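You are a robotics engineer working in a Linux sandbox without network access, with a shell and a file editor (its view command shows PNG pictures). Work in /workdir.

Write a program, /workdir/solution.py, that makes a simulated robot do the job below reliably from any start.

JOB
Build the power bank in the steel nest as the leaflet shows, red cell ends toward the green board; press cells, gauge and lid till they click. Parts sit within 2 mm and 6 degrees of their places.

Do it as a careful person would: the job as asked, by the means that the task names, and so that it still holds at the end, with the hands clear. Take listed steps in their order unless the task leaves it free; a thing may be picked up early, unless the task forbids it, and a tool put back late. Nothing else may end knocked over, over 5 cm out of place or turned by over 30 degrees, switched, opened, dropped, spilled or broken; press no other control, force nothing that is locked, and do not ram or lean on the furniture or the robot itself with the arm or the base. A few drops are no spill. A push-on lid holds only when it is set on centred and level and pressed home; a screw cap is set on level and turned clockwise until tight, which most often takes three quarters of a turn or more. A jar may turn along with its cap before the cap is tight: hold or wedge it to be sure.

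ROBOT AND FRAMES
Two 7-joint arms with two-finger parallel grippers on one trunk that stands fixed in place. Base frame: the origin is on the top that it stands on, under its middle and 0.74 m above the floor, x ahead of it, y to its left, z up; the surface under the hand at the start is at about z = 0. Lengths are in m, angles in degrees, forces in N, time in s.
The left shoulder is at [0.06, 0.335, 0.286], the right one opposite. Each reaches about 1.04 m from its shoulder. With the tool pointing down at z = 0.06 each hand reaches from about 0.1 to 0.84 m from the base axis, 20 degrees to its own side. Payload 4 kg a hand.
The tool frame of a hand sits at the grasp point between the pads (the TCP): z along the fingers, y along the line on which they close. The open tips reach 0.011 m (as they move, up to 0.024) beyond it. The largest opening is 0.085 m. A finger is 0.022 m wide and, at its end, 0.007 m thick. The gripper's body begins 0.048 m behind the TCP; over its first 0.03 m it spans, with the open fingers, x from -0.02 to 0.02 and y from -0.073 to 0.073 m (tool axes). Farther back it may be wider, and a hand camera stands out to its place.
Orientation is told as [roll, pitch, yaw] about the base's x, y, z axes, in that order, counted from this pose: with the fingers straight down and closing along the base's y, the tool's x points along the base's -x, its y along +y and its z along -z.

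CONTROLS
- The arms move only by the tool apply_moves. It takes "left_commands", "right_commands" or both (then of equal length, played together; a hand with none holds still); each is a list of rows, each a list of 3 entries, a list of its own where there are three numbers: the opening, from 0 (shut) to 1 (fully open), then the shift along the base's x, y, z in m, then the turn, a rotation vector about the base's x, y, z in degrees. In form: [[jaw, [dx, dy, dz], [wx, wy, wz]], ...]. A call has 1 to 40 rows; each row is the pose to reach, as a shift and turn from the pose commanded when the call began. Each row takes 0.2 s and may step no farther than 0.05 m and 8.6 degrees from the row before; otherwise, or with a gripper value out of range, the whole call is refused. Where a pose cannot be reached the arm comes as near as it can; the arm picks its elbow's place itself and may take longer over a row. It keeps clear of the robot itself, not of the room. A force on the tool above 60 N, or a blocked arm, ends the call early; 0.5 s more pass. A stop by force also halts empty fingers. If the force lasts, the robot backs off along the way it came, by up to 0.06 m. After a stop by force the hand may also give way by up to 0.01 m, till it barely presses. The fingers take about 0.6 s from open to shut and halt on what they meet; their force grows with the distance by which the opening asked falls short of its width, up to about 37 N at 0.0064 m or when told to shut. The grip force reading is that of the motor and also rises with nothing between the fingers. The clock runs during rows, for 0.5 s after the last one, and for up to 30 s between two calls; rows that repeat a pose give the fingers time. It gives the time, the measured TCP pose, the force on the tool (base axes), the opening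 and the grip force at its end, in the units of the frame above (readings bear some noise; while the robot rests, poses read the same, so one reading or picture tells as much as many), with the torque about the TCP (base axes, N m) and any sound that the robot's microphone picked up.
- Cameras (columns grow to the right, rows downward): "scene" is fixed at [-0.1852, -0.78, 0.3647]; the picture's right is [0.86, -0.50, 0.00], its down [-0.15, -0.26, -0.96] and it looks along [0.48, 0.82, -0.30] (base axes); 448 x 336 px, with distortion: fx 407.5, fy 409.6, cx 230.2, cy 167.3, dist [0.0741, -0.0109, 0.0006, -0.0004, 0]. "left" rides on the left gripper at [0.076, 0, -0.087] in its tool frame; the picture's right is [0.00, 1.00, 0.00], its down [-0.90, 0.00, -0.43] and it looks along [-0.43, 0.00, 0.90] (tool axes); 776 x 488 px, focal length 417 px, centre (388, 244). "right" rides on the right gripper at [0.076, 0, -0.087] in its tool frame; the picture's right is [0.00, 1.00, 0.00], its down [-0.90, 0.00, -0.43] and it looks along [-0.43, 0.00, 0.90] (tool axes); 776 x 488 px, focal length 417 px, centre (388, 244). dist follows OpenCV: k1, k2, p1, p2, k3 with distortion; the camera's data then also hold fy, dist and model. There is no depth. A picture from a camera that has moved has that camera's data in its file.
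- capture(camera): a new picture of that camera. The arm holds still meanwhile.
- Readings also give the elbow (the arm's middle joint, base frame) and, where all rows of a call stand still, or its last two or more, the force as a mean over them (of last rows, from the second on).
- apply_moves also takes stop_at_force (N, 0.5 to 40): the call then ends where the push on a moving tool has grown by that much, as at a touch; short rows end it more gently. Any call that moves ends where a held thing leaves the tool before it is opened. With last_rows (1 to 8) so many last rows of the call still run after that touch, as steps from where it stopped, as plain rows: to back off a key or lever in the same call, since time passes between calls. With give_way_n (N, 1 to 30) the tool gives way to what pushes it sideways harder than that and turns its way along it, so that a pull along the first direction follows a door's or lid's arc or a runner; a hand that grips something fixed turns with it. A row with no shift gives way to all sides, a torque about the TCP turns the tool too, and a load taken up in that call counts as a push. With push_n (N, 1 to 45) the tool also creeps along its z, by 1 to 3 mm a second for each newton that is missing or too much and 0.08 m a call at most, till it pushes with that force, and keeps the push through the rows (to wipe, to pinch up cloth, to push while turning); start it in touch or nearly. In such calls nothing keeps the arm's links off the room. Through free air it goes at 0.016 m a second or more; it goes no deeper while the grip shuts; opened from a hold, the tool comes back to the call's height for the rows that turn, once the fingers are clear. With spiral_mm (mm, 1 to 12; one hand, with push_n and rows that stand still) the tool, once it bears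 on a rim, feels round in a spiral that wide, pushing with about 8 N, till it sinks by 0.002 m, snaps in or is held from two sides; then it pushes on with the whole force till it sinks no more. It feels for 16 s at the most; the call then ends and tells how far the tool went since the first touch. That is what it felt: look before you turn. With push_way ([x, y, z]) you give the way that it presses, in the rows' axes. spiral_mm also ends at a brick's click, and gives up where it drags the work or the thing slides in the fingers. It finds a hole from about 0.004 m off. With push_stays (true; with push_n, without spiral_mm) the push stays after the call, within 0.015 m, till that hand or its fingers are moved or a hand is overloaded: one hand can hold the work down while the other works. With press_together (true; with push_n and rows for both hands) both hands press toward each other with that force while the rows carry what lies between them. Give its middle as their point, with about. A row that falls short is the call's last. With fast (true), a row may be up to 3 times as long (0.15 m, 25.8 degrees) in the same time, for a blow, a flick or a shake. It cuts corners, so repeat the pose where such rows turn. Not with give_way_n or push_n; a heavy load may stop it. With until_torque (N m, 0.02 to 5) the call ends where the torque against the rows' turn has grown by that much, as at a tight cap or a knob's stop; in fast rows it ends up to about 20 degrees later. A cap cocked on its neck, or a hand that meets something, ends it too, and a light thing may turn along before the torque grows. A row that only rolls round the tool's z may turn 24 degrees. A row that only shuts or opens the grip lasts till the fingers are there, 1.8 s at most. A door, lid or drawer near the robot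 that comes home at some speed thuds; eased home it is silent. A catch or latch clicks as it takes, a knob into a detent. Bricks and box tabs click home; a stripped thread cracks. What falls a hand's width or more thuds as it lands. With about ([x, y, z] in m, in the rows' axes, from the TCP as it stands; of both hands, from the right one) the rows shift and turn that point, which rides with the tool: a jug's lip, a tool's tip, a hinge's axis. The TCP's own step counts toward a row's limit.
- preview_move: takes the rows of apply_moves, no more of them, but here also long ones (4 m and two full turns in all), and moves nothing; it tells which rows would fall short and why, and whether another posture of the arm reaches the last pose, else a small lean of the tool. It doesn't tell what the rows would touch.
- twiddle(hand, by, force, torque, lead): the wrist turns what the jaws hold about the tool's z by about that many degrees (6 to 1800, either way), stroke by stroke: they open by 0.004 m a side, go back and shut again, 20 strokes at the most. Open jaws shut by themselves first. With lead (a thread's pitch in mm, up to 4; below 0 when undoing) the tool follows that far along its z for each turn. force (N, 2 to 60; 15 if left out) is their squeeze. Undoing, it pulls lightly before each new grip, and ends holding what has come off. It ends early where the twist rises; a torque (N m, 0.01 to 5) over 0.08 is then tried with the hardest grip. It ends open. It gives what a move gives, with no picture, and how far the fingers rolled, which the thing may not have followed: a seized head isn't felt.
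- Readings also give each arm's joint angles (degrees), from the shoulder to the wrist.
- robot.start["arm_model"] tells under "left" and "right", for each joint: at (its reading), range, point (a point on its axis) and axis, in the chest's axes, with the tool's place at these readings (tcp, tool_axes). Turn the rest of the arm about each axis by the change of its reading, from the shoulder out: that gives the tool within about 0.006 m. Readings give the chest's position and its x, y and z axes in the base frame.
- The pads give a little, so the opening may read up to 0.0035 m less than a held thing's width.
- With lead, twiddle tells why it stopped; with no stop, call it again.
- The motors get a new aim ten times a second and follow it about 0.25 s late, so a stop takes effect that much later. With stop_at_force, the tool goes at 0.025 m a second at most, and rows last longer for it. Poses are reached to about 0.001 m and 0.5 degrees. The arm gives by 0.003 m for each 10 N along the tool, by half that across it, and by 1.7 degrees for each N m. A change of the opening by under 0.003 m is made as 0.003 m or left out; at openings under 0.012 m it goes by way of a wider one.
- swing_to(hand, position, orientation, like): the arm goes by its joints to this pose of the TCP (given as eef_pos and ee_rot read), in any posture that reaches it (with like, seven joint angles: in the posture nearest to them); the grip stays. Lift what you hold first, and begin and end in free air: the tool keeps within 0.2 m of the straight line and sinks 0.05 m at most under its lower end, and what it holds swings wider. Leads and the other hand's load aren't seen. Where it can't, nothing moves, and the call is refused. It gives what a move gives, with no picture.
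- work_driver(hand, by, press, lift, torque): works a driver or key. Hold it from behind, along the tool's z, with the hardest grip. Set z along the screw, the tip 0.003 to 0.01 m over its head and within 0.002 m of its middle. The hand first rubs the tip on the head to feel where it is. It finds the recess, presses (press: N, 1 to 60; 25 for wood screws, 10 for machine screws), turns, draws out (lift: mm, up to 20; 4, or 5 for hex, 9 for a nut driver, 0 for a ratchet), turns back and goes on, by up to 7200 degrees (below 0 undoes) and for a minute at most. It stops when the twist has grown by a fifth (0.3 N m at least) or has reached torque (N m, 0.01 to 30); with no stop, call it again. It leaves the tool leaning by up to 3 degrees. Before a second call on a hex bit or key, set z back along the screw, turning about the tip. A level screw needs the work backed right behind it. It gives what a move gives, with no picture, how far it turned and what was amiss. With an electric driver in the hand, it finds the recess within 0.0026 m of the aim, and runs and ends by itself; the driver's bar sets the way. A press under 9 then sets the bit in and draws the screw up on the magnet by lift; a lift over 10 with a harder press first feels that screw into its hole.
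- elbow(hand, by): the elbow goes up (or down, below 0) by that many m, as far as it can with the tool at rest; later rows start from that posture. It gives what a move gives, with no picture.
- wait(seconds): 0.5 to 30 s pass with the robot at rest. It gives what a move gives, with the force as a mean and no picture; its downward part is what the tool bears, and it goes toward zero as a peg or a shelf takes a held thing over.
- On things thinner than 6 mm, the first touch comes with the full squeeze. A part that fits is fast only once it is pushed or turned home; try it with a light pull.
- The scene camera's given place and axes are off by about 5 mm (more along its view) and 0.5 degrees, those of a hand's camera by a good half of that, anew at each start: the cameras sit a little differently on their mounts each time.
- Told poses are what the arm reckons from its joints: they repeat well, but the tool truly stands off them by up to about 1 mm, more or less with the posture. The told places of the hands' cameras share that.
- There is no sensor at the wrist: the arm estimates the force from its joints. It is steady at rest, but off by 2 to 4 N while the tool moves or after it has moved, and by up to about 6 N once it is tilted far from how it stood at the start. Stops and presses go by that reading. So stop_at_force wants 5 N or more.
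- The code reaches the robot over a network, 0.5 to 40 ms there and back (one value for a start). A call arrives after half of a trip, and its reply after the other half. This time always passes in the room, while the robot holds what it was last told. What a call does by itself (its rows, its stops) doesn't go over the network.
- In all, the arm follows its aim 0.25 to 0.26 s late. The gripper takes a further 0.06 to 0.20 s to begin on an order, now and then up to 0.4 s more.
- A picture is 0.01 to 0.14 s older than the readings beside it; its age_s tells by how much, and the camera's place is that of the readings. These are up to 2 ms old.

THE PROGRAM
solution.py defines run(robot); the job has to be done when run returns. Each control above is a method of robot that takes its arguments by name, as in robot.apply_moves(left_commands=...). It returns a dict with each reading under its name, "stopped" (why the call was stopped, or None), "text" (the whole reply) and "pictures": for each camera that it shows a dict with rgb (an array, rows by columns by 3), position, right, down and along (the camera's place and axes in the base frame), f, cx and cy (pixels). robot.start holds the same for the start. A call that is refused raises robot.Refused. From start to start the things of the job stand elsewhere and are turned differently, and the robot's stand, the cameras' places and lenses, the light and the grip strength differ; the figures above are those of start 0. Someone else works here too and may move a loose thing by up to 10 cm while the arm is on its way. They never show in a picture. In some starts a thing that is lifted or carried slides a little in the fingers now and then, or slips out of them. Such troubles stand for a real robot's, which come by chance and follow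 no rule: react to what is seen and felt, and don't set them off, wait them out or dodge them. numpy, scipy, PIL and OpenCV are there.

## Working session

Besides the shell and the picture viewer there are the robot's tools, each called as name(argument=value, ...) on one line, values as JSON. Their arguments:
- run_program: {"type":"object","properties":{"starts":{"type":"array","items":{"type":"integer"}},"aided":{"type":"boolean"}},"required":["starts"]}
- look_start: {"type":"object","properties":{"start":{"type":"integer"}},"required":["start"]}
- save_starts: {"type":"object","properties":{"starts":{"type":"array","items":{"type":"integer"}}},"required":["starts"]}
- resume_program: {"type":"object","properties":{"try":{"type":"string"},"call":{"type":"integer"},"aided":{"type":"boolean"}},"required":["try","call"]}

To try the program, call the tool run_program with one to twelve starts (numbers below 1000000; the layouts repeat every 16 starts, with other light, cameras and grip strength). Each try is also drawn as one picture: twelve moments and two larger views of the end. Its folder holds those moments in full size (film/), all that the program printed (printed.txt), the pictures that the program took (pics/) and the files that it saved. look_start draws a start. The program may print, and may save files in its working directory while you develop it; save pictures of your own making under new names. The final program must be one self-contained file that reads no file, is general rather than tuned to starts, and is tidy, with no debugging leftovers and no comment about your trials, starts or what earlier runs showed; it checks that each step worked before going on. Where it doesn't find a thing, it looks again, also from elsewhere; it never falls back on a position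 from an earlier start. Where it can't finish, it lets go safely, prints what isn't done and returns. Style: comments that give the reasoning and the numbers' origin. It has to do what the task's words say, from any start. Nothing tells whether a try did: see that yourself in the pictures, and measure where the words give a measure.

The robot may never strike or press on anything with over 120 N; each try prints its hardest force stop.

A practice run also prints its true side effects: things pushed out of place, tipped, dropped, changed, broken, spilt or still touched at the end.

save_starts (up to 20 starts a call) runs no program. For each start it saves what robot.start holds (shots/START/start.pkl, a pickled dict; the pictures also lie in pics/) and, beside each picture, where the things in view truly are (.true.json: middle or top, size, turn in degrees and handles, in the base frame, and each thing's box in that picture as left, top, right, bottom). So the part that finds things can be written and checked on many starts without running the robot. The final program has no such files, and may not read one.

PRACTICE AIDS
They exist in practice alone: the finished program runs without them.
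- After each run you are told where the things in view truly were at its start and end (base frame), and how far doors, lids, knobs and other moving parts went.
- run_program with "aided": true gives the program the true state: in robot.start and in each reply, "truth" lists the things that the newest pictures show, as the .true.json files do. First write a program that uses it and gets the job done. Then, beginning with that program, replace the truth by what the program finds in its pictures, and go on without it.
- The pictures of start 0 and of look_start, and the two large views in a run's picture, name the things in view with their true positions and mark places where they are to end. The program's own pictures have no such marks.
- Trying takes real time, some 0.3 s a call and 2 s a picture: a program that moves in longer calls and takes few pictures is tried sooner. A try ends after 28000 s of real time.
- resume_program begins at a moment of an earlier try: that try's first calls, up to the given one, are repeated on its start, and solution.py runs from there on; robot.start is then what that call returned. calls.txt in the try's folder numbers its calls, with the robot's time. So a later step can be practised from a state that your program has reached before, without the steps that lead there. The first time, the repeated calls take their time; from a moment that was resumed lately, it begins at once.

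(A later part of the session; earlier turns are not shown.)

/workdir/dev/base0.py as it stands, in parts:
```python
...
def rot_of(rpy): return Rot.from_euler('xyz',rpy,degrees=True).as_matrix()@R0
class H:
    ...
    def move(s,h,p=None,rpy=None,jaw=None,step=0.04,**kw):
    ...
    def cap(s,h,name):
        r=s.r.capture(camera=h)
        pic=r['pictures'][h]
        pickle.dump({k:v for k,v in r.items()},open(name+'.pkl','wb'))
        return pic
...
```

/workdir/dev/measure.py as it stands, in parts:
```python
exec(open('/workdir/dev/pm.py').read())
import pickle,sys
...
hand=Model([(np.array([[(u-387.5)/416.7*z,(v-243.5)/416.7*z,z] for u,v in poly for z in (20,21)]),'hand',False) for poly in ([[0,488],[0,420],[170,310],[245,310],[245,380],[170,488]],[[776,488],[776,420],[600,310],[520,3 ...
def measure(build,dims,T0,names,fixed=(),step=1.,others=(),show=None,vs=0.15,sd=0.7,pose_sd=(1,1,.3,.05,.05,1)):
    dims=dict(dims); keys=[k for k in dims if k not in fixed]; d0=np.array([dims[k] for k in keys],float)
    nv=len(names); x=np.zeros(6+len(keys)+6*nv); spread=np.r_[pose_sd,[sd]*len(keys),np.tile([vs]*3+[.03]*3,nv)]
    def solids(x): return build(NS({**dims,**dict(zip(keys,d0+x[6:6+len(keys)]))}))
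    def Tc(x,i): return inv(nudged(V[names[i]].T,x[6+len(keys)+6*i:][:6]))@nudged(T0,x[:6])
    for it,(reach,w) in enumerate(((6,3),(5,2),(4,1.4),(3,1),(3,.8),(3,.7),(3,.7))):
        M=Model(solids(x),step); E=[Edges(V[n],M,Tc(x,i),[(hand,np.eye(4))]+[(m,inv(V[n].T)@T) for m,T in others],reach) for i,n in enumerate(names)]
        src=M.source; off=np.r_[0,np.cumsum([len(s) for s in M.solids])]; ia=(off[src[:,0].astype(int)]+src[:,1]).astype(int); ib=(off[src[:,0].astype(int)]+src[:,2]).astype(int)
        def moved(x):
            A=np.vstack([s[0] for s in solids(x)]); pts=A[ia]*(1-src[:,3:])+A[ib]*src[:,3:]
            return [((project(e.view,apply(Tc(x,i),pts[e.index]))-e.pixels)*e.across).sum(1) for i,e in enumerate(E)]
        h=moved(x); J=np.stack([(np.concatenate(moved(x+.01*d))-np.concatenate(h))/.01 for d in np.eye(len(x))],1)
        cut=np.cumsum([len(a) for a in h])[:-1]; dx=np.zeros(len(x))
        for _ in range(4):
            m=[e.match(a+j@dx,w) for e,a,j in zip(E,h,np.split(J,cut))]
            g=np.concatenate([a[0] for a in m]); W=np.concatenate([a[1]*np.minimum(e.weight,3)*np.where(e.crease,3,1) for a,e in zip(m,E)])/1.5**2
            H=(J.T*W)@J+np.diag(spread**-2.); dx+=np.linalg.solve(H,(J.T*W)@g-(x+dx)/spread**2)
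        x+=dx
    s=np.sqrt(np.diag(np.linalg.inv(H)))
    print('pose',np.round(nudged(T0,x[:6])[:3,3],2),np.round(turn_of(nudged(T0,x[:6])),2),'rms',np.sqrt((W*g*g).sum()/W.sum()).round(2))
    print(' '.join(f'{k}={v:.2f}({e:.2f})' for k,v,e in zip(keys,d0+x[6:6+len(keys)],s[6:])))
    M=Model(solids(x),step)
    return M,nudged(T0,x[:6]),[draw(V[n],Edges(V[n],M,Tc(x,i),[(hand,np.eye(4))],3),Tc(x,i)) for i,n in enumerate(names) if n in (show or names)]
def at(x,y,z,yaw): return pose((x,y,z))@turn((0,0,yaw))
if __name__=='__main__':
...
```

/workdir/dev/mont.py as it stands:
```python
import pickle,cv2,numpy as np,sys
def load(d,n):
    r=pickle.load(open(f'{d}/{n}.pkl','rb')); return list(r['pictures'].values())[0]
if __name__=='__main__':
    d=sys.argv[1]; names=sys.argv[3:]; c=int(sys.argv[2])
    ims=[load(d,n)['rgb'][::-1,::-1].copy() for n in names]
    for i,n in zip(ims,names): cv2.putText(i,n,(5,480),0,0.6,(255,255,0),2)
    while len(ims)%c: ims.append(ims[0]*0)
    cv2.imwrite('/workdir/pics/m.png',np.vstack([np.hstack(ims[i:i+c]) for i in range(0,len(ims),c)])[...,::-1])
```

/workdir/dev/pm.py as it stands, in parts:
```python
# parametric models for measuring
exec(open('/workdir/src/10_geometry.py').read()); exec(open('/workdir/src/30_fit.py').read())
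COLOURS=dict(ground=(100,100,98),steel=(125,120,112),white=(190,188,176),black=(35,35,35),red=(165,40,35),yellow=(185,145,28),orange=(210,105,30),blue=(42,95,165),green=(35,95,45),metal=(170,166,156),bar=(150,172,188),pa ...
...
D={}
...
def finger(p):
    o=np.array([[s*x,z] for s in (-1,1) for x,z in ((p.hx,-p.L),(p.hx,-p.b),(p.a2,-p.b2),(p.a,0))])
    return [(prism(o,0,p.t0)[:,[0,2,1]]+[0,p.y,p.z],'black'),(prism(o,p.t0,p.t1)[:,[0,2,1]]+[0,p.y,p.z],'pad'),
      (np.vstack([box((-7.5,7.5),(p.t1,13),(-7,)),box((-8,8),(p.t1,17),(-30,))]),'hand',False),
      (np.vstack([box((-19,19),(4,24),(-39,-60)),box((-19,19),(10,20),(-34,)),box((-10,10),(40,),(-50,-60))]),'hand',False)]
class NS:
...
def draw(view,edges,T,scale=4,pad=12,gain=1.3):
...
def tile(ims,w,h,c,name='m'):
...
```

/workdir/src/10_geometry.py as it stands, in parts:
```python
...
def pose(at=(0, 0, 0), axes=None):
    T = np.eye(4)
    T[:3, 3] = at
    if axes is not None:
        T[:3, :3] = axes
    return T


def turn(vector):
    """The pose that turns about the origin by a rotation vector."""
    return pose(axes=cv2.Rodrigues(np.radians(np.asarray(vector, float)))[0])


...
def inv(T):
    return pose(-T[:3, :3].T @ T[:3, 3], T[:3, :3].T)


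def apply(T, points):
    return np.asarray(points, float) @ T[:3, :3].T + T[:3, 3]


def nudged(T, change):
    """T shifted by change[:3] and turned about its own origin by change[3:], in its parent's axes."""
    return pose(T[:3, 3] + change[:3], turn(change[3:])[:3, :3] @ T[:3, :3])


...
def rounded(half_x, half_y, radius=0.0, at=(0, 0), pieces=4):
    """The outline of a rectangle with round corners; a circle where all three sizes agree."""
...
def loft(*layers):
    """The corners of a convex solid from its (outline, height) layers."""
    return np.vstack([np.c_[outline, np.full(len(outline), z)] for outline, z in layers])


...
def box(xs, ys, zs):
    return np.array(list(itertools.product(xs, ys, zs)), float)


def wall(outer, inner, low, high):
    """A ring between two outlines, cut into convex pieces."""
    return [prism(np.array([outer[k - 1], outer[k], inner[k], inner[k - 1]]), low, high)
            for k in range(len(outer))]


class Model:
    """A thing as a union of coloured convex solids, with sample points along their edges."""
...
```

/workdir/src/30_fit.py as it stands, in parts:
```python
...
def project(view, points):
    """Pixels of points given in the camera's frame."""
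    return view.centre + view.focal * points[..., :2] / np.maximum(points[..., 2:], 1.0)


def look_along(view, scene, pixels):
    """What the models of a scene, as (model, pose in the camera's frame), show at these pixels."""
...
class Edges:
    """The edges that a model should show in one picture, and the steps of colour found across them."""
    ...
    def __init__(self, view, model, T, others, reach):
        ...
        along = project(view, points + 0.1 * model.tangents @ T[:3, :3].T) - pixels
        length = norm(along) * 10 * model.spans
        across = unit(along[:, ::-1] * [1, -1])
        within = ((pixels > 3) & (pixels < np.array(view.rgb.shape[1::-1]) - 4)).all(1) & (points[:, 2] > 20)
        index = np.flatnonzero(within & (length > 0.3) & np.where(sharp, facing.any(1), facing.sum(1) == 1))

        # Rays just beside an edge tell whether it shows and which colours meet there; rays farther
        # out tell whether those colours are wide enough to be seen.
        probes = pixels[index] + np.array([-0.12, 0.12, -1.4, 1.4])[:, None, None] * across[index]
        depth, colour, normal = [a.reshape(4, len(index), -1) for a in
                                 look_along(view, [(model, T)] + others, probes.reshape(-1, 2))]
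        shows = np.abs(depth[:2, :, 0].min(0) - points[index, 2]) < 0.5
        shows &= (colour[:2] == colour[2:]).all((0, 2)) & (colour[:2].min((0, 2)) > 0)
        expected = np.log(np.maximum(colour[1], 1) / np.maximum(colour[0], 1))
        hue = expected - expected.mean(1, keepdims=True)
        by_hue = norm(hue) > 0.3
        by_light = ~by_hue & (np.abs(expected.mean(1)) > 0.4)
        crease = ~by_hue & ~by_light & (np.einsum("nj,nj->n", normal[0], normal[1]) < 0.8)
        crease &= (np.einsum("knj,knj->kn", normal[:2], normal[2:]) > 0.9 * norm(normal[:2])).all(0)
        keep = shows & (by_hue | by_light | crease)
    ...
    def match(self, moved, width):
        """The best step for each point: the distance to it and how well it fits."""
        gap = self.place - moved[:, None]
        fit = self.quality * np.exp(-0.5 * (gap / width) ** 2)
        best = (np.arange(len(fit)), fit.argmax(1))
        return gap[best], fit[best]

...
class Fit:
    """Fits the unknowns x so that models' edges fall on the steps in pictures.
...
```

```bash
cd /workdir; python3 - <<'EOF'
s=open('src/30_fit.py').read()
s=s.replace("""        depth, colour, normal = [a.reshape(4, len(index), -1) for a in
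                                 look_along(view, [(model, T)] + others, probes.reshape(-1, 2))]
        shows = np.abs(depth[:2, :, 0].min(0) - points[index, 2]) < 0.5""","""        depth, colour, normal = [a.reshape(4, len(index), *a.shape[1:]) for a in
                                 look_along(view, [(model, T)] + others, probes.reshape(-1, 2))]
        shows = np.abs(depth[:2].min(0) - points[index, 2]) < 0.5""")
open('src/30_fit.py','w').write(s)
s=open('dev/pm.py').read()
s+="""
D['shell'].update(hx=94.8,h=11.7,fl=2.2,s0=-87.7,s1=-17.5,s2=52.7,m0=-77.5,m1=-7.4,p0=-27.7,p1=42.5,rh=11.3,px0=62.9,px1=83.8,py=18,ph=11.8,pinh=16,tab=89.6,tabh=13.6,k0=56.8)
D['nest'].update(hx=110.3,hy=40.3,ix=95.4,ox=103.4,iy=25.4,oy=33.4,x0=81.4,y0=3.4,c=1.5,cz=1.5)
D['pcb'].update(bx=-7.5,gx=-7.5,gy=-7,ro=6.9,ri=5.5,rh=4.4,gh=3.1,oa=7.9,ob=11.9,kx=10)
D['gauge'].update(h=7,a=3.4,b=1.1)
D['button'].update(h=11)
"""
open('dev/pm.py','w').write(s)
s=open('dev/measure.py').read()
s=s.replace("pose_sd=(1,1,.3,","pose_sd=(1,1,.1,").replace("def at(x,y,z,yaw): return pose((x,y,z))","def at(x,y,z,yaw): return pose((x-.7,y-.45,z+.7))")
open('dev/measure.py','w').write(s)
EOF
export OMP_NUM_THREADS=1; time python3 dev/measure.py
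```

```text
pose [410.36 -64.5    9.75] [ 2.000e-02  4.000e-02 -9.004e+01] rms 0.2
hx=95.05(0.03) hy=25.06(0.01) r=4.97(0.04) w=2.12(0.01) h=10.09(0.05) fl=0.70(0.05) s0=-87.95(0.03) s1=-17.58(0.02) s2=52.78(0.02) sw=3.55(0.01) lane=11.00(0.01) m0=-77.72(0.06) m1=-7.41(0.05) p0=-27.84(0.03) p1=42.62(0.03) ml=4.04(0.02) mw=1.06(0.01) gap=1.78(0.01) rw=1.54(0.00) rh=9.82(0.05) rc=1.00(0.01) sv=20.45(0.01) px0=63.12(0.05) px1=84.04(0.03) py=18.20(0.02) pr=2.73(0.02) ph=10.29(0.07) pinr=1.46(0.03) pinh=15.17(0.08) tab=89.88(0.03) tabh=12.28(0.06) tabw=5.02(0.02) k0=56.93(0.04)
pose [304.39 -64.56   8.71] [ 5.000e-02  2.000e-02 -9.003e+01] rms 0.2
hx=110.29(0.05) hy=40.39(0.03) r=5.08(0.24) t=8.15(0.12) h=13.13(0.12) ix=95.39(0.04) ox=103.40(0.05) iy=25.35(0.02) oy=33.36(0.03) x0=81.38(0.04) y0=3.35(0.02) c=1.48(0.01) cz=1.58(0.03)
pose [207.27 -64.52   8.57] [ 4.000e-02  4.000e-02 -9.006e+01] rms 0.22
hx=94.58(0.07) hy=24.75(0.02) r=4.61(0.09) h=12.21(0.05) c=0.50(0.70) bx=66.32(0.07) by=12.32(0.03) br=5.91(0.02) gx=66.33(0.07) gy=-7.00(0.06) ga=4.68(0.03) gb=8.70(0.06)
pose [ 257.23 -229.44   16.82] [ 0.04  0.05 -0.  ] rms 0.34
hx=15.42(0.03) hy=20.93(0.02) t=1.58(0.05) u0=1.99(0.04) u1=15.29(0.03) v0=0.55(0.02) v1=14.83(0.02) uh=7.86(0.05) bx=-7.49(0.03) by=12.34(0.02) ro=6.89(0.02) ri=5.54(0.02) rh=4.41(0.06) gx=-7.52(0.03) gy=-6.94(0.02) ia=6.36(0.02) ib=10.35(0.02) oa=7.90(0.02) ob=11.85(0.03) gh=3.05(0.06) kx=9.99(0.08) ky=18.24(0.08) kr=1.74(0.07)
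pose [ 287.28 -299.43   16.77] [-1.000e-02 -0.000e+00 -9.014e+01] rms 0.26
hx=5.95(0.02) hy=9.99(0.03) h=6.96(0.06) a=3.31(0.05) b=1.11(0.03) d=4.02(0.02)
pose [ 248.13 -292.55    8.85] [-0.01  0.    0.05] rms 0.18
r=5.05(0.02) h=10.81(0.11) c=1.00(0.03) cz=1.02(0.10)
pose [ 207.07 -239.42    8.69] [ 3.00e-02  0.00e+00 -1.75e+02] rms 0.36
t=1.05(0.02) hy=22.55(0.04) h=17.49(0.07) lane=10.98(0.05) a=4.10(0.04) z0=2.89(0.11) z1=14.01(0.09) b=2.24(0.07) c=2.99(0.27)
pose [391.44  75.6    8.99] [ 0.000e+00  4.000e-02 -4.172e+01] rms 0.24
t=1.50(0.01) hy=22.31(0.05) h=15.76(0.06) lane=11.03(0.05) a=4.22(0.10) z0=2.75(0.10) z1=14.16(0.08) b=2.31(0.11) c=2.68(0.40)
pose [348.11 130.5    8.81] [-2.000e-02  2.000e-02  8.994e+01] rms 0.24
r=9.06(0.02) hx=32.50(0.11) red=21.26(0.13) c=0.66(0.03)
real	0m21.842s
user	0m20.595s
sys	0m1.204s
```

View /workdir/pics/m.png

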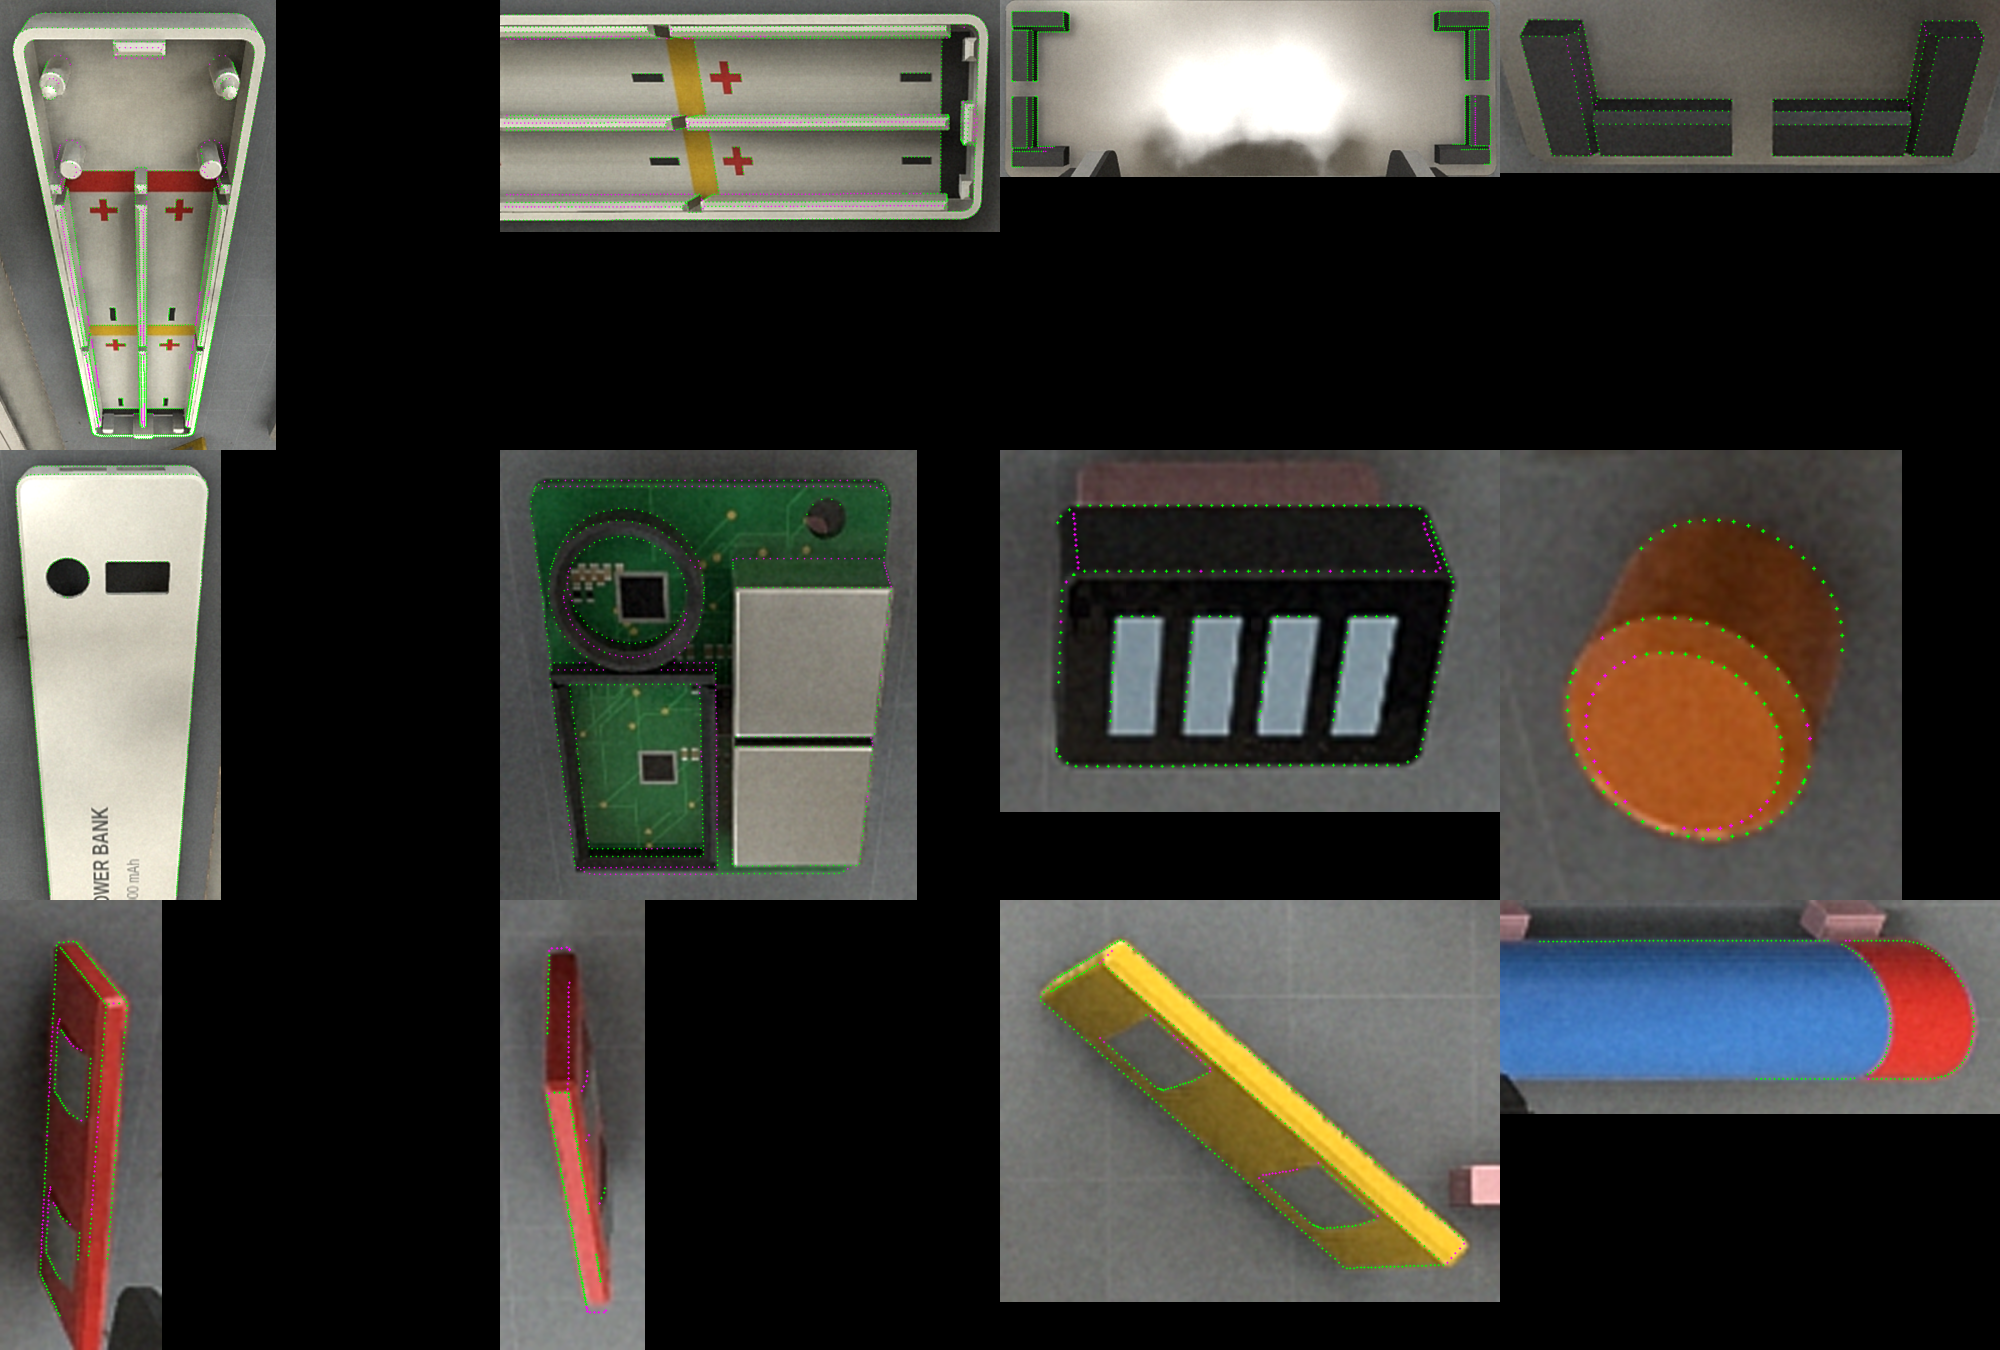

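```bash
cd /workdir; python3 - <<'EOF'
s=open('src/30_fit.py').read()
s=s.replace("[-0.12, 0.12, -1.4, 1.4]","[-0.05, 0.05, -1.4, 1.4]").replace("points[index, 2]) < 0.5","points[index, 2]) < np.where(sharp[index], 0.5, 3.0)")
open('src/30_fit.py','w').write(s)
s=open('dev/pm.py').read()
s=s.replace("-.02,","-.003,").replace("+.02)","+.003)")
s+="""
D['shell'].update(hx=95,h=11.4,fl=1.9,s0=-88,s1=-17.6,s2=52.8,m0=-77.7,p0=-27.8,p1=42.6,rh=11.1,px0=63.1,px1=84,py=18.2,ph=11.6,pinh=16.4,tab=89.9,tabh=13.6,k0=56.9,bz=1,bc=1)
_sh=shell
def shell(p):
    S=_sh(p); W=wall(rounded(p.hx,p.hy,p.r),rounded(p.hx-p.w,p.hy-p.w,p.r-p.w),p.bz,p.h)
    return [(v,'white') for v in W]+[(loft((rounded(p.hx-p.bc,p.hy-p.bc,p.r-p.bc),0),(rounded(p.hx,p.hy,p.r),p.bz)),'white')]+S[len(W):]
D['plate']=dict(t=1.5,hy=22.5,h=17,lane=11,a=4.1,z0=3,z1=14,b=2.3,c=2.8,k=.7,kz=.7,ky=.7,bk=.7,bz=.7,by=.7)
def plate(p,col='red'):
    S=[(loft((rounded(p.t-p.bk,p.hy-p.by),0),(rounded(p.t,p.hy),p.bz),(rounded(p.t,p.hy),p.h-p.kz),(rounded(p.t-p.k,p.hy-p.ky),p.h)),col)]
    for v in (-p.lane,p.lane): S.append((np.vstack([box((-p.t,p.t),(v-p.a,v+p.a),(p.z0,p.z1)),box((-p.b,p.b),(v-p.a,v+p.a),(p.z0+p.c,p.z1-p.c))]),'tin'))
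    return S
D['lid'].update(c=.7,cz=.7)
_lid=lid
def lid(p): return [(loft((rounded(p.hx,p.hy,p.r),0),(rounded(p.hx,p.hy,p.r),p.h-p.cz),(rounded(p.hx-p.c,p.hy-p.c,p.r-p.c),p.h)),'white')]+_lid(p)[1:]
"""
open('dev/pm.py','w').write(s)
EOF
cat > dev/measure2.py <<'EOF'
import sys; sys.argv=['x']
src=open('/workdir/dev/measure.py').read().split("if __name__")[0]; exec(src)
ims=[]
ims+=measure(shell,D['shell'],at(411,-64,8,-90),['shell0','shell1','shell2','shell3','shell4','nest1']+[f'sh{a}_{b}' for a in 'ABC' for b in 'vbc'],show=['shA_c'])[2]
ims+=measure(lid,D['lid'],at(208,-64,8,-90),['lid0','lid1','lid_v','lid_b','lid_a','pcb0','pcb1','pcb2','nest0'],show=['lid0'])[2]
ims+=measure(gauge,D['gauge'],at(288,-299,16,-90),['pcb1','pcb2','pcb_v','gauge_v','gauge_b','pcb_b'],step=.6,show=['gauge_b'])[2]
ims+=measure(plate,D['plate'],at(208,-239,8,-175),['pcb0','pcb1','pcb2','pcb_v','gauge_v','pcb_b','lid_b','lid_v'],step=.6,show=['pcb2','lid_b'],sd=.4)[2]
ims+=measure(lambda p:plate(p,'yellow'),D['plate'],at(392,76,8,-42),['shell0','shell2','shell3','shC_v','shC_c','nest2','nestB_v','nestB_c'],step=.6,show=['shell2'],sd=.4)[2]
ims+=measure(lambda p:plate(p,'black'),D['plate'],at(413,-198,8,96),['shell0','shell1','shell4','shA_v','shA_b','shB_b','nest1','shB_v'],step=.6,show=['shell1'],sd=.4)[2]
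EOF
cat > dev/fingers.py <<'EOF'
exec(open('/workdir/dev/pm.py').read())
import pickle
R0=np.diag([-1.,1,-1]); N=[]; views=[]
def mk(p,w): return NS(dict(rgb=p['rgb'].astype(np.float32),centre=np.array([387.5,243.5]),focal=416.7,w=w))
for s in range(16):
    d=pickle.load(open(f'/workdir/shots/{s}/start.pkl','rb'))
    for h in ('left','right'):
        p=d['pictures'][h]; T=pose(np.array(d[h+'_eef_pos'])*1e3,Rotation.from_euler('xyz',d[h+'_ee_rot'],degrees=True).as_matrix()@R0)
        N.append(inv(T)@pose(p['position']*1e3,np.stack([p['right'],p['down'],p['along']],1)))
        views.append((len(N)-1,mk(p,d[h+'_opening']*1e3)))
NOM=np.mean(N,0); print(NOM.round(4)); u,s,v=np.linalg.svd(NOM[:3,:3]); NOM[:3,:3]=u@v
from mont import load
for j,w in ((100,85.3),(60,51.2),(30,25.2),(12,10.1)): views.append((5,mk(load('/workdir/runs/006_start2',f'jaw{j}'),w)))
for n in ('pcb_v','nestB_v','lid_b'): views.append((5,mk(load('/workdir/runs/006_start2',n),85.3)))
def tip(w): return 11+np.sqrt(57.5**2-(37-(85.4-w)/2)**2)-44
def fpose(w,s): return turn((0,0,0 if s>0 else 180))@pose((0,w/2,tip(w)))
dims=dict(D['finger']); keys=[k for k in dims if k not in ('z','hx')]; d0=np.array([dims[k] for k in keys]); nk=len(keys)
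x=np.zeros(nk+6*32); spread=np.r_[[1.]*nk,np.tile([1.6]*3+[.18]*3,32)]
def solids(x): return finger(NS({**dims,**dict(zip(keys,d0+x[:nk]))}))
M=Model(solids(x),1.)
for c,v in views[:32]:
    f=Fit(lambda y:[(v,M,inv(nudged(NOM,y))@fpose(v.w,s),[]) for s in (1,-1)],[1.6]*3+[.18]*3,reaches=(22,5,3),search=600); x[nk+6*c:][:6]=f.x
for reach,w in ((5,2),(4,1.4),(3,1),(3,.8),(3,.7)):
    M=Model(solids(x),1.)
    L=[(c,v,s) for c,v in views for s in (1,-1)]
    Tc=lambda x,c,v,s: inv(nudged(NOM,x[nk+6*c:][:6]))@fpose(v.w,s)
    E=[Edges(v,M,Tc(x,c,v,s),[],reach) for c,v,s in L]
    src=M.source; off=np.r_[0,np.cumsum([len(s) for s in M.solids])]; ia=(off[src[:,0].astype(int)]+src[:,1]).astype(int); ib=(off[src[:,0].astype(int)]+src[:,2]).astype(int)
    def moved(x):
        A=np.vstack([s[0] for s in solids(x)]); pts=A[ia]*(1-src[:,3:])+A[ib]*src[:,3:]
        return [((project(e.view,apply(Tc(x,*l),pts[e.index]))-e.pixels)*e.across).sum(1) for l,e in zip(L,E)]
    h=moved(x); J=np.stack([(np.concatenate(moved(x+.01*d))-np.concatenate(h))/.01 for d in np.eye(len(x))],1)
    cut=np.cumsum([len(a) for a in h])[:-1]; dx=np.zeros(len(x))
    for _ in range(4):
        m=[e.match(a+j@dx,w) for e,a,j in zip(E,h,np.split(J,cut))]
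        g=np.concatenate([a[0] for a in m]); W=np.concatenate([a[1]*e.weight for a,e in zip(m,E)])/1.5**2
        H=(J.T*W)@J+np.diag(spread**-2.); dx+=np.linalg.solve(H,(J.T*W)@g-(x+dx)/spread**2)
    x+=dx
s=np.sqrt(np.diag(np.linalg.inv(H)))
print(' '.join(f'{k}={v:.2f}({e:.2f})' for k,v,e in zip(keys,d0+x[:nk],s)),np.sqrt((W*g*g).sum()/W.sum()))
C=x[nk:].reshape(32,6); print(C.mean(0).round(2),C.std(0).round(2),s[nk:nk+6].round(2)); print(C[5].round(2), 'BA',(NOM[:3,:3]@[.72,-1.29,1.64]).round(2),(NOM[:3,:3]@[.196,.194,.198]).round(2))
M=Model(solids(x),1.)
tile([draw(v,Edges(v,M,Tc(x,c,v,s),[],3),Tc(x,c,v,s),gain=1.8) for c,v,s in [L[i] for i in (0,3,66,68,71,72)]],420,520,3)
EOF
export OMP_NUM_THREADS=1; python3 dev/measure2.py; cd dev; python3 fingers.py
```

```text
pose [410.31 -64.5    8.74] [-0.000e+00  6.000e-02 -9.004e+01] rms 0.19
hx=94.77(0.02) hy=25.00(0.01) r=4.99(0.04) w=2.13(0.01) h=11.60(0.10) fl=2.22(0.10) s0=-87.70(0.03) s1=-17.53(0.02) s2=52.62(0.02) sw=3.54(0.01) lane=10.97(0.01) m0=-77.49(0.06) m1=-7.39(0.05) p0=-27.76(0.03) p1=42.49(0.03) ml=4.03(0.02) mw=1.07(0.01) gap=1.78(0.01) rw=1.54(0.00) rh=11.30(0.10) rc=1.02(0.01) sv=20.40(0.01) px0=62.85(0.05) px1=83.78(0.03) py=18.15(0.02) pr=2.71(0.02) ph=11.77(0.11) pinr=1.45(0.03) pinh=16.67(0.12) tab=89.94(0.03) tabh=13.34(0.11) tabw=5.02(0.02) k0=56.77(0.04) bz=1.89(0.11) bc=1.00(0.70)
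pose [207.28 -64.36   8.76] [ 1.000e-02  5.000e-02 -9.006e+01] rms 0.19
hx=94.98(0.08) hy=24.97(0.04) r=4.87(0.09) h=11.83(0.07) c=0.27(0.03) bx=66.46(0.07) by=12.29(0.04) br=5.93(0.02) gx=66.49(0.07) gy=-7.03(0.06) ga=4.70(0.03) gb=8.76(0.06) cz=1.00(0.21)
pose [ 287.29 -299.43   16.76] [ -0.    -0.   -90.14] rms 0.26
hx=5.96(0.02) hy=9.99(0.02) h=6.97(0.06) a=3.32(0.05) b=1.13(0.03) d=4.02(0.02)
pose [ 207.03 -239.47    8.7 ] [-3.0000e-02  2.0000e-02 -1.7502e+02] rms 0.24
t=1.53(0.01) hy=22.26(0.05) h=16.85(0.14) lane=11.00(0.05) a=4.10(0.04) z0=3.10(0.16) z1=14.37(0.14) b=2.42(0.07) c=2.89(0.30) k=0.70(0.03) kz=0.71(0.06) ky=0.40(0.10) bk=0.70(0.40) bz=0.37(0.15) by=0.70(0.40)
pose [391.35  75.31   8.71] [ 1.000e-02 -0.000e+00 -4.172e+01] rms 0.21
t=1.37(0.04) hy=22.29(0.06) h=16.63(0.13) lane=11.02(0.05) a=4.42(0.10) z0=3.39(0.20) z1=13.94(0.34) b=2.10(0.11) c=2.86(0.33) k=-0.16(0.04) kz=0.70(0.40) ky=0.07(0.09) bk=0.70(0.40) bz=0.79(0.15) by=0.74(0.39)
pose [ 412.32 -198.59    8.72] [ 0.  -0.  95.7] rms 0.18
t=1.49(0.02) hy=22.39(0.04) h=16.91(0.12) lane=11.01(0.03) a=4.12(0.03) z0=3.15(0.13) z1=14.44(0.12) b=2.30(0.11) c=2.86(0.35) k=0.71(0.03) kz=0.75(0.05) ky=-0.08(0.07) bk=0.65(0.25) bz=0.58(0.13) by=0.71(0.39)
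[[ 5.00000e-04 -9.02500e-01 -4.30600e-01  7.63102e+01]
 [ 1.00000e+00  4.00000e-04  2.00000e-04 -7.67000e-02]
 [ 0.00000e+00 -4.30600e-01  9.02500e-01 -8.70688e+01]
 [ 0.00000e+00  0.00000e+00  0.00000e+00  1.00000e+00]]
L=37.46(0.02) t0=1.48(0.01) t1=7.50(1.00) a=7.28(0.11) b=3.86(0.18) a2=9.58(0.09) b2=1.43(0.12) y=0.13(0.01) 0.18118810671148844
[ 0.16 -0.25  0.41 -0.04 -0.01  0.02] [2.18 1.73 2.86 0.14 0.09 0.15] [0.13 0.17 0.14 0.06 0.1  0.06]
[ 0.7   0.61  2.7  -0.27  0.12 -0.07] BA [0.46 0.72 2.04] [-0.26  0.2   0.1 ]
```

```bash
cd /workdir; cat dev/base0.py > solution.py; cat >> solution.py <<'EOF'
def run(robot):
    h=H(robot)
    h.move('left',[0.25,0.5,0.3])
    t=time.time()
    r=robot.preview_move(right_commands=[[1,[-0.1,0,-0.1],[0,0,0]],[1,[-0.32,-0.03,-0.27],[0,0,0]],[1,[-0.2,0.1,-0.2],[0,0,-120]],[1,[-0.2,0.1,-0.2],[0,0,-200]]])
    print({k:v for k,v in r.items() if k!='truth'},time.time()-t)
    r=robot.preview_move(right_commands=[[1,[-0.1,0,-0.1],[0,0,0]],[1,[-0.2,0.1,-0.2],[0,0,270]]]); print({k:v for k,v in r.items() if k!='truth'})
    r=robot.preview_move(right_commands=[[1,[-0.1,0,-0.1],[0,0,0]],[1,[-0.45,0.26,-0.25],[0,0,0]]]); print({k:v for k,v in r.items() if k!='truth'})
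    def err(tp,tr):
        p,R=h.pose('right'); return np.r_[(p-tp)*1e3,Rot.from_matrix(R@rot_of(tr).T).as_rotvec(degrees=True)]
    def cerr(tp,tr):
        q=robot.capture(camera='right')['pictures']['right']; p,R=h.pose('right')
        C=np.stack([q['right'],q['down'],q['along']],1); return np.r_[R.T@(q['position']-p)*1e3,R.T@q['along'],R.T@q['right']].round(4)
    def rel(d,n=1,**kw):
        d=np.array(d,float); h.last=robot.apply_moves(right_commands=[[h.jaw['right'],(d[:3]*1e-3*min(k/n,1)).tolist(),(d[3:]*min(k/n,1)).tolist()] for k in range(1,n+2)],**kw)
    np.set_printoptions(precision=4,suppress=True,linewidth=150)
    for tp,tr in (([0.305,-0.117,0.08],[0,0,0]),([0.305,-0.03,0.08],[0,0,90]),([0.305,-0.14,0.08],[0,0,180])):
        tp=np.array(tp); h.move('right',tp,tr); print('after move',err(tp,tr).round(2),cerr(tp,tr))
        for k in range(2): rel([0]*6); print(' hold',err(tp,tr).round(2))
        for k in range(4): rel(-err(tp,tr)); print(' corr',err(tp,tr).round(2))
        for k in range(2):
            tp[2]-=0.008; rel([0,0,-8,0,0,0],4); print(' down',err(tp,tr).round(2),h.last['right_contact_force'])
        for k in range(2): rel(-err(tp,tr)); print(' corr',err(tp,tr).round(2))
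        for k in range(2):
            tp[2]-=0.004; rel([0,0,-4,0,0,0],4); print(' down',err(tp,tr).round(2),h.last['right_contact_force'])
    h.jaw['right']=0
    h.move('right',[0.305,-0.064,0.05]); rel([0]*6); print(h.last['right_eef_pos'],h.last['right_contact_force'])
    rel([0,0,-15,0,0,0],10,stop_at_force=6); print(h.last['text'].split('\n')[0],h.last['stopped'],h.last['right_eef_pos'],h.last['right_contact_force'])
    for k in range(6): rel([0,0,-1.5,0,0,0],2); print(h.last['right_eef_pos'],h.last['right_ee_rot'],h.last['right_contact_force'],h.last['right_opening'])
    rel([0,0,20,0,0,0],2); print(h.last['right_eef_pos'],h.last['right_contact_force'])
EOF
```

```text
(no output)
```

run_program(starts=[2], aided=true)

```text
start 2: the program crashed; ended at 40 s after 37 calls; force stops 0; side effects: none; picture: runs/007_start2/film.png
truly, at the start (base frame, m): power bank shell middle [0.411, -0.064, 0.016], turned -90.0 degrees; black contact plate middle [0.413, -0.198, 0.017], turned 96.0 degrees; yellow contact plate middle [0.392, 0.076, 0.017], turned -42.0 degrees; red contact plate middle [0.208, -0.239, 0.017], turned -175.0 degrees; charger board middle [0.258, -0.229, 0.02], turned 0.0 degrees; push button middle [0.249, -0.292, 0.014], turned 81.0 degrees; round cell middle [0.437, 0.136, 0.017], turned 25.0 degrees; round cell middle [0.349, 0.131, 0.017], turned 90.0 degrees; round cell middle [0.289, 0.131, 0.017], turned 90.0 degrees; round cell middle [0.129, 0.133, 0.009], turned -58.0 degrees; charge gauge middle [0.288, -0.299, 0.02], turned -90.0 degrees; power bank lid middle [0.208, -0.064, 0.014], turned -90.0 degrees; power bank leaflet middle [0.58, -0.064, 0.133], turned -90.0 degrees; assembly nest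 middle [0.305, -0.064, 0.015], turned -90.0 degrees; battery job board middle [0.313, -0.064, 0.008], turned -90.0 degrees
truly, at the end (base frame, m): power bank shell middle [0.411, -0.064, 0.016], turned -90.0 degrees; black contact plate middle [0.413, -0.198, 0.017], turned 96.0 degrees; yellow contact plate middle [0.392, 0.076, 0.017], turned -42.0 degrees; red contact plate middle [0.208, -0.239, 0.017], turned -175.0 degrees; charger board middle [0.258, -0.229, 0.02], turned 0.0 degrees; push button middle [0.249, -0.292, 0.014], turned 81.0 degrees; round cell middle [0.437, 0.136, 0.017], turned 25.0 degrees; round cell middle [0.349, 0.131, 0.017], turned 90.0 degrees; round cell middle [0.289, 0.131, 0.017], turned 90.0 degrees; round cell middle [0.129, 0.133, 0.009], turned -58.0 degrees; charge gauge middle [0.288, -0.299, 0.02], turned -90.0 degrees; power bank lid middle [0.208, -0.064, 0.014], turned -90.0 degrees; assembly nest middle [0.305, -0.064, 0.015], turned -90.0 degrees; battery job board middle [0.313, -0.064, 0.008], turned -90.0 degrees; power bank leaflet middle [0.58, -0.064, 0.133], turned -90.0 degrees
04   0.0024   0.9026  -0.0001   1.      -0.0027]
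 hold [-0.6  0.1  0.1  0.   0.   0.1]
 hold [-0.6  0.1  0.1  0.   0.   0.1]
 corr [ 0.4 -0.1  0.   0.   0.   0.1]
 corr [ 0.4 -0.1  0.1  0.   0.   0.1]
 corr [-0.5  0.   0.1 -0.  -0.1 -0.4]
 corr [ 0.4 -0.2  0.   0.   0.   0.1]
 down [ 0.   0.2 -0.3  0.   0.   0.1] [-0.7, 1.7, 1.1]
 down [ 0.4  0.3 -0.2  0.   0.   0. ] [-0.9, 1.4, 1.5]
 corr [ 0.4  0.2 -0.2  0.  -0.1  0.1]
 corr [-0.6 -0.7 -0.3  0.  -0.1  0.1]
 down [-1.1 -0.3  0.4  0.   0.   0.1] [-0.4, 0.8, 1.4]
 down [-1.2 -0.2  0.4  0.   0.   0.1] [0.1, 1.3, 1.2]
after move [ 0.6  0.2 -0.8 -0.3 -0.1  0. ] [ 76.6581   0.2476 -87.3004  -0.431   -0.0008   0.9024   0.0001   1.       0.001 ]
 hold [ 0.6  0.  -0.7 -0.3 -0.2 -0.2]
 hold [ 0.6  0.  -0.7 -0.3 -0.2 -0.2]
 corr [-0.2  0.1  0.3 -0.2  0.3 -0.1]
 corr [ 0.6 -0.2  0.2  0.3  0.2  0.3]
 corr [-0.9 -0.2  0.   0.2 -0.3 -0.2]
 corr [ 0.2 -0.2  0.  -0.3 -0.2 -0.2]
 down [ 0.4  0.   0.1 -0.2 -0.2 -0.2] [0.5, 1.4, 1.2]
 down [ 0.4 -0.5  0.1 -0.3 -0.1 -0.2] [-0.4, 2.1, 1.1]
 corr [-0.2  0.8  0.2 -0.1  0.3  0.3]
 corr [ 0.   0.5 -0.7  0.2 -0.1 -0. ]
 down [ 0.2  0.1  0.2  0.2 -0.2 -0. ] [0.0, 0.3, 1.0]
 down [ 0.1  0.2 -0.2  0.2 -0.1 -0. ] [-0.3, 0.6, 1.9]
after move [ -1.3   68.5  -14.8    0.23  -0.01 -56.5 ] [ 76.2892   0.5246 -86.9356  -0.431   -0.0016   0.9024  -0.0005   1.       0.0015]
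 hold [ -1.2   68.6  -14.7    0.18  -0.1  -56.6 ]
 hold [ -1.3   68.5  -14.8    0.18  -0.1  -56.6 ]
Traceback (most recent call last):
  File "solution.py", line 52, in run
    for k in range(4): rel(-err(tp,tr)); print(' corr',err(tp,tr).round(2))
                       ~~~^^^^^^^^^^^^^
  File "solution.py", line 47, in rel
    d=np.array(d,float); h.last=robot.apply_moves(right_commands=[[h.jaw['right'],(d[:3]*1e-3*min(k/n,1)).tolist(),(d[3:]*min(k/n,1)).tolist()] for k in range(1,n+2)],**kw)
                                ~~~~~~~~~~~~~~~~~^^^^^^^^^^^^^^^^^^^^^^^^^^^^^^^^^^^^^^^^^^^^^^^^^^^^^^^^^^^^^^^^^^^^^^^^^^^^^^^^^^^^^^^^^^^^^^^^^^^^^^^^^^^^^^^^^^^^^^^^^^^
Refused: row 1 steps farther than a row can; nothing moved
```

```bash
cd /workdir; head -c 4500 $(ls -d runs/* | tail -1)/printed.txt
```

```text
STOP stopped in row 7 (left hand): the arm was blocked (upper arm on something outside); the commanded pose is now the measured one
{'stopped': None, 'text': 'right hand would fall short: row 2, 3 (row 2: joint 4 at its end (1 is at the shoulder); short by 0.117 m and 0.0 degrees; another posture of the arm reaches the last pose)', 'right hand would fall short': 'row 2, 3 (row 2: joint 4 at its end (1 is at the shoulder); short by 0.117 m and 0.0 degrees; another posture of the arm reaches the last pose)', 'pictures': {}} 0.22676539421081543
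{'stopped': None, 'text': 'right hand would fall short: row 2 (row 2: joint 6, 7 at its end (1 is at the shoulder); short by 0.101 m and 159.0 degrees; another posture of the arm reaches the last pose)', 'right hand would fall short': 'row 2 (row 2: joint 6, 7 at its end (1 is at the shoulder); short by 0.101 m and 159.0 degrees; another posture of the arm reaches the last pose)', 'pictures': {}}
{'stopped': None, 'text': "right hand would fall short: row 2 (row 2: the arm would meet the robot's body; short by 0.056 m and 0.0 degrees; no clear posture reaches the last pose from here)", 'right hand would fall short': "row 2 (row 2: the arm would meet the robot's body; short by 0.056 m and 0.0 degrees; no clear posture reaches the last pose from here)", 'pictures': {}}
after move [-1.1  0.1 -0.1 -0.2 -0.1  0.1] [ 76.5483  -0.2699 -87.0333  -0.4304   0.0024   0.9026  -0.0001   1.      -0.0027]
 hold [-0.6  0.1  0.1  0.   0.   0.1]
 hold [-0.6  0.1  0.1  0.   0.   0.1]
 corr [ 0.4 -0.1  0.   0.   0.   0.1]
 corr [ 0.4 -0.1  0.1  0.   0.   0.1]
 corr [-0.5  0.   0.1 -0.  -0.1 -0.4]
 corr [ 0.4 -0.2  0.   0.   0.   0.1]
 down [ 0.   0.2 -0.3  0.   0.   0.1] [-0.7, 1.7, 1.1]
 down [ 0.4  0.3 -0.2  0.   0.   0. ] [-0.9, 1.4, 1.5]
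 corr [ 0.4  0.2 -0.2  0.  -0.1  0.1]
 corr [-0.6 -0.7 -0.3  0.  -0.1  0.1]
 down [-1.1 -0.3  0.4  0.   0.   0.1] [-0.4, 0.8, 1.4]
 down [-1.2 -0.2  0.4  0.   0.   0.1] [0.1, 1.3, 1.2]
after move [ 0.6  0.2 -0.8 -0.3 -0.1  0. ] [ 76.6581   0.2476 -87.3004  -0.431   -0.0008   0.9024   0.0001   1.       0.001 ]
 hold [ 0.6  0.  -0.7 -0.3 -0.2 -0.2]
 hold [ 0.6  0.  -0.7 -0.3 -0.2 -0.2]
 corr [-0.2  0.1  0.3 -0.2  0.3 -0.1]
 corr [ 0.6 -0.2  0.2  0.3  0.2  0.3]
 corr [-0.9 -0.2  0.   0.2 -0.3 -0.2]
 corr [ 0.2 -0.2  0.  -0.3 -0.2 -0.2]
 down [ 0.4  0.   0.1 -0.2 -0.2 -0.2] [0.5, 1.4, 1.2]
 down [ 0.4 -0.5  0.1 -0.3 -0.1 -0.2] [-0.4, 2.1, 1.1]
 corr [-0.2  0.8  0.2 -0.1  0.3  0.3]
 corr [ 0.   0.5 -0.7  0.2 -0.1 -0. ]
 down [ 0.2  0.1  0.2  0.2 -0.2 -0. ] [0.0, 0.3, 1.0]
 down [ 0.1  0.2 -0.2  0.2 -0.1 -0. ] [-0.3, 0.6, 1.9]
after move [ -1.3   68.5  -14.8    0.23  -0.01 -56.5 ] [ 76.2892   0.5246 -86.9356  -0.431   -0.0016   0.9024  -0.0005   1.       0.0015]
 hold [ -1.2   68.6  -14.7    0.18  -0.1  -56.6 ]
 hold [ -1.3   68.5  -14.8    0.18  -0.1  -56.6 ]
Traceback (most recent call last):
  File "solution.py", line 52, in run
    for k in range(4): rel(-err(tp,tr)); print(' corr',err(tp,tr).round(2))
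                       ~~~^^^^^^^^^^^^^
  File "solution.py", line 47, in rel
    d=np.array(d,float); h.last=robot.apply_moves(right_commands=[[h.jaw['right'],(d[:3]*1e-3*min(k/n,1)).tolist(),(d[3:]*min(k/n,1)).tolist()] for k in range(1,n+2)],**kw)
                                ~~~~~~~~~~~~~~~~~^^^^^^^^^^^^^^^^^^^^^^^^^^^^^^^^^^^^^^^^^^^^^^^^^^^^^^^^^^^^^^^^^^^^^^^^^^^^^^^^^^^^^^^^^^^^^^^^^^^^^^^^^^^^^^^^^^^^^^^^^^^
Refused: row 1 steps farther than a row can; nothing moved
```

```bash
cd /workdir; python3 - <<'EOF'
import pickle
for s in range(16):
    d=pickle.load(open(f'/workdir/shots/{s}/start.pkl','rb')); print(s,d['left_elbow'],d['left_joint angles'],d['right_elbow'],d['right_joint angles']) if s in (0,1,6,11,13) else 0
EOF
cat dev/base0.py > solution.py; cat >> solution.py <<'EOF'
def run(robot):
    h=H(robot); log=[]
    def mv(a,p,r,**k):
        h.move(a,p,r,**k); log.append((a,p,r,h.last[a+'_eef_pos'],h.last[a+'_ee_rot'],h.last[a+'_joint angles'],h.last[a+'_elbow']))
    log.append(robot.start['arm_model'])
    mv('left',[0.4,0.2,0.33],[0,0,45]); mv('left',[0.36,0.25,0.33],[0,0,90]); mv('left',[0.36,0.25,0.33],[0,-20,90]); h.cap('left','wallL')
    mv('left',[0.36,0.25,0.33],[0,0,90])
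    mv('right',[0.4,-0.3,0.33],[0,0,-45]); mv('right',[0.36,-0.35,0.33],[0,0,-90]); mv('right',[0.36,-0.35,0.33],[0,-20,-90]); h.cap('right','wallR'); mv('right',[0.36,-0.42,0.33],[0,0,-90])
    for p,r in (([0.3,0.1,0.2],[0,0,90]),([0.3,-0.06,0.1],[0,0,90]),([0.3,-0.06,0.1],[0,0,135]),([0.3,-0.06,0.1],[0,0,180]),([0.3,-0.06,0.1],[0,0,225]),([0.3,-0.06,0.1],[0,0,270]),([0.3,-0.06,0.1],[0,0,180]),([0.3,-0.06,0.1],[0,0,90]),([0.3,-0.06,0.1],[0,0,0]),([0.3,-0.06,0.1],[0,0,-45]),([0.3,-0.06,0.1],[0,0,45]),([0.26,-0.23,0.08],[0,0,90]),([0.18,-0.27,0.08],[0,0,90]),([0.26,-0.23,0.08],[0,0,90]),([0.3,-0.1,0.1],[0,45,90]),([0.3,-0.1,0.1],[0,0,90]),([0.3,-0.1,0.1],[0,-45,90]),([0.3,-0.1,0.1],[0,0,90]),([0.42,0.13,0.1],[0,0,90]),([0.3,-0.06,0.1],[0,0,90])):
        mv('left',p,r)
    a='left'
    def rel(rows): h.last=robot.apply_moves(left_commands=[[1,(np.array(d[:3])*1e-3).tolist(),list(map(float,d[3:]))] for d in rows])
    def st(): return np.r_[np.array(h.last['left_eef_pos'])*1e3,h.last['left_ee_rot']]
    np.set_printoptions(precision=2,suppress=True,linewidth=170)
    z=np.zeros(6); rel([z]*3); s0=st(); q0=np.array(h.last['left_joint angles']); rng=np.random.default_rng(0)
    for mode in ('plain','down','slow'):
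        E=[];Q=[]
        for k in range(8):
            d=np.r_[rng.normal(size=3)*6,rng.normal(size=3)*1]
            up=np.array([0,0,10,0,0,0.])
            if mode=='plain': rel([d,d,z,z,z,z])
            if mode=='down': rel([d,d,up,up,up/2,z,z,z,z])
            if mode=='slow': rel([d,d,d/2,d/4,d/8,d/16,z,z,z,z])
            E.append(st()-s0); Q.append(np.array(h.last['left_joint angles'])-q0)
        print(mode,np.mean(E,0),np.std(E,0))
    for k in range(12): rel([np.array([0.2,0,0,0,0,0])]*3); print(st()-s0-[0.2*(k+1),0,0,0,0,0],np.array(h.last['left_joint angles'])-q0)
    pickle.dump(log,open('log.pk','wb'))
EOF
```

```text
0 [0.218, 0.337, 0.676] [-0.2, 22.6, -41.0, 85.9, 15.0, 77.1, 138.2] [0.217, -0.429, 0.6639] [-29.8, 26.9, -54.3, 96.2, 23.2, 68.9, 149.8]
1 [0.1741, 0.346, 0.691] [-4.6, 16.4, -37.2, 88.8, 10.0, 78.2, 146.5] [0.2461, -0.5099, 0.617] [-41.6, 38.9, -84.4, 91.6, 38.7, 85.1, 134.8]
6 [0.266, 0.298, 0.6518] [10.7, 29.1, 38.8, 82.3, -18.5, 74.9, -150.9] [0.1651, -0.2269, 0.6799] [46.5, 20.5, -0.3, 72.9, 0.2, 86.6, 133.2]
11 [0.1919, 0.382, 0.6819] [-18.4, 20.4, -52.6, 99.2, 17.2, 68.8, 141.1] [0.2553, -0.4399, 0.6421] [-27.4, 32.9, -56.5, 84.7, 27.8, 77.2, 149.0]
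13 [0.2061, 0.327, 0.6812] [3.9, 20.7, -31.9, 90.6, 11.3, 72.0, 142.4] [0.2491, -0.5121, 0.6151] [-41.6, 39.3, -77.2, 88.6, 38.5, 83.0, 142.4]
```

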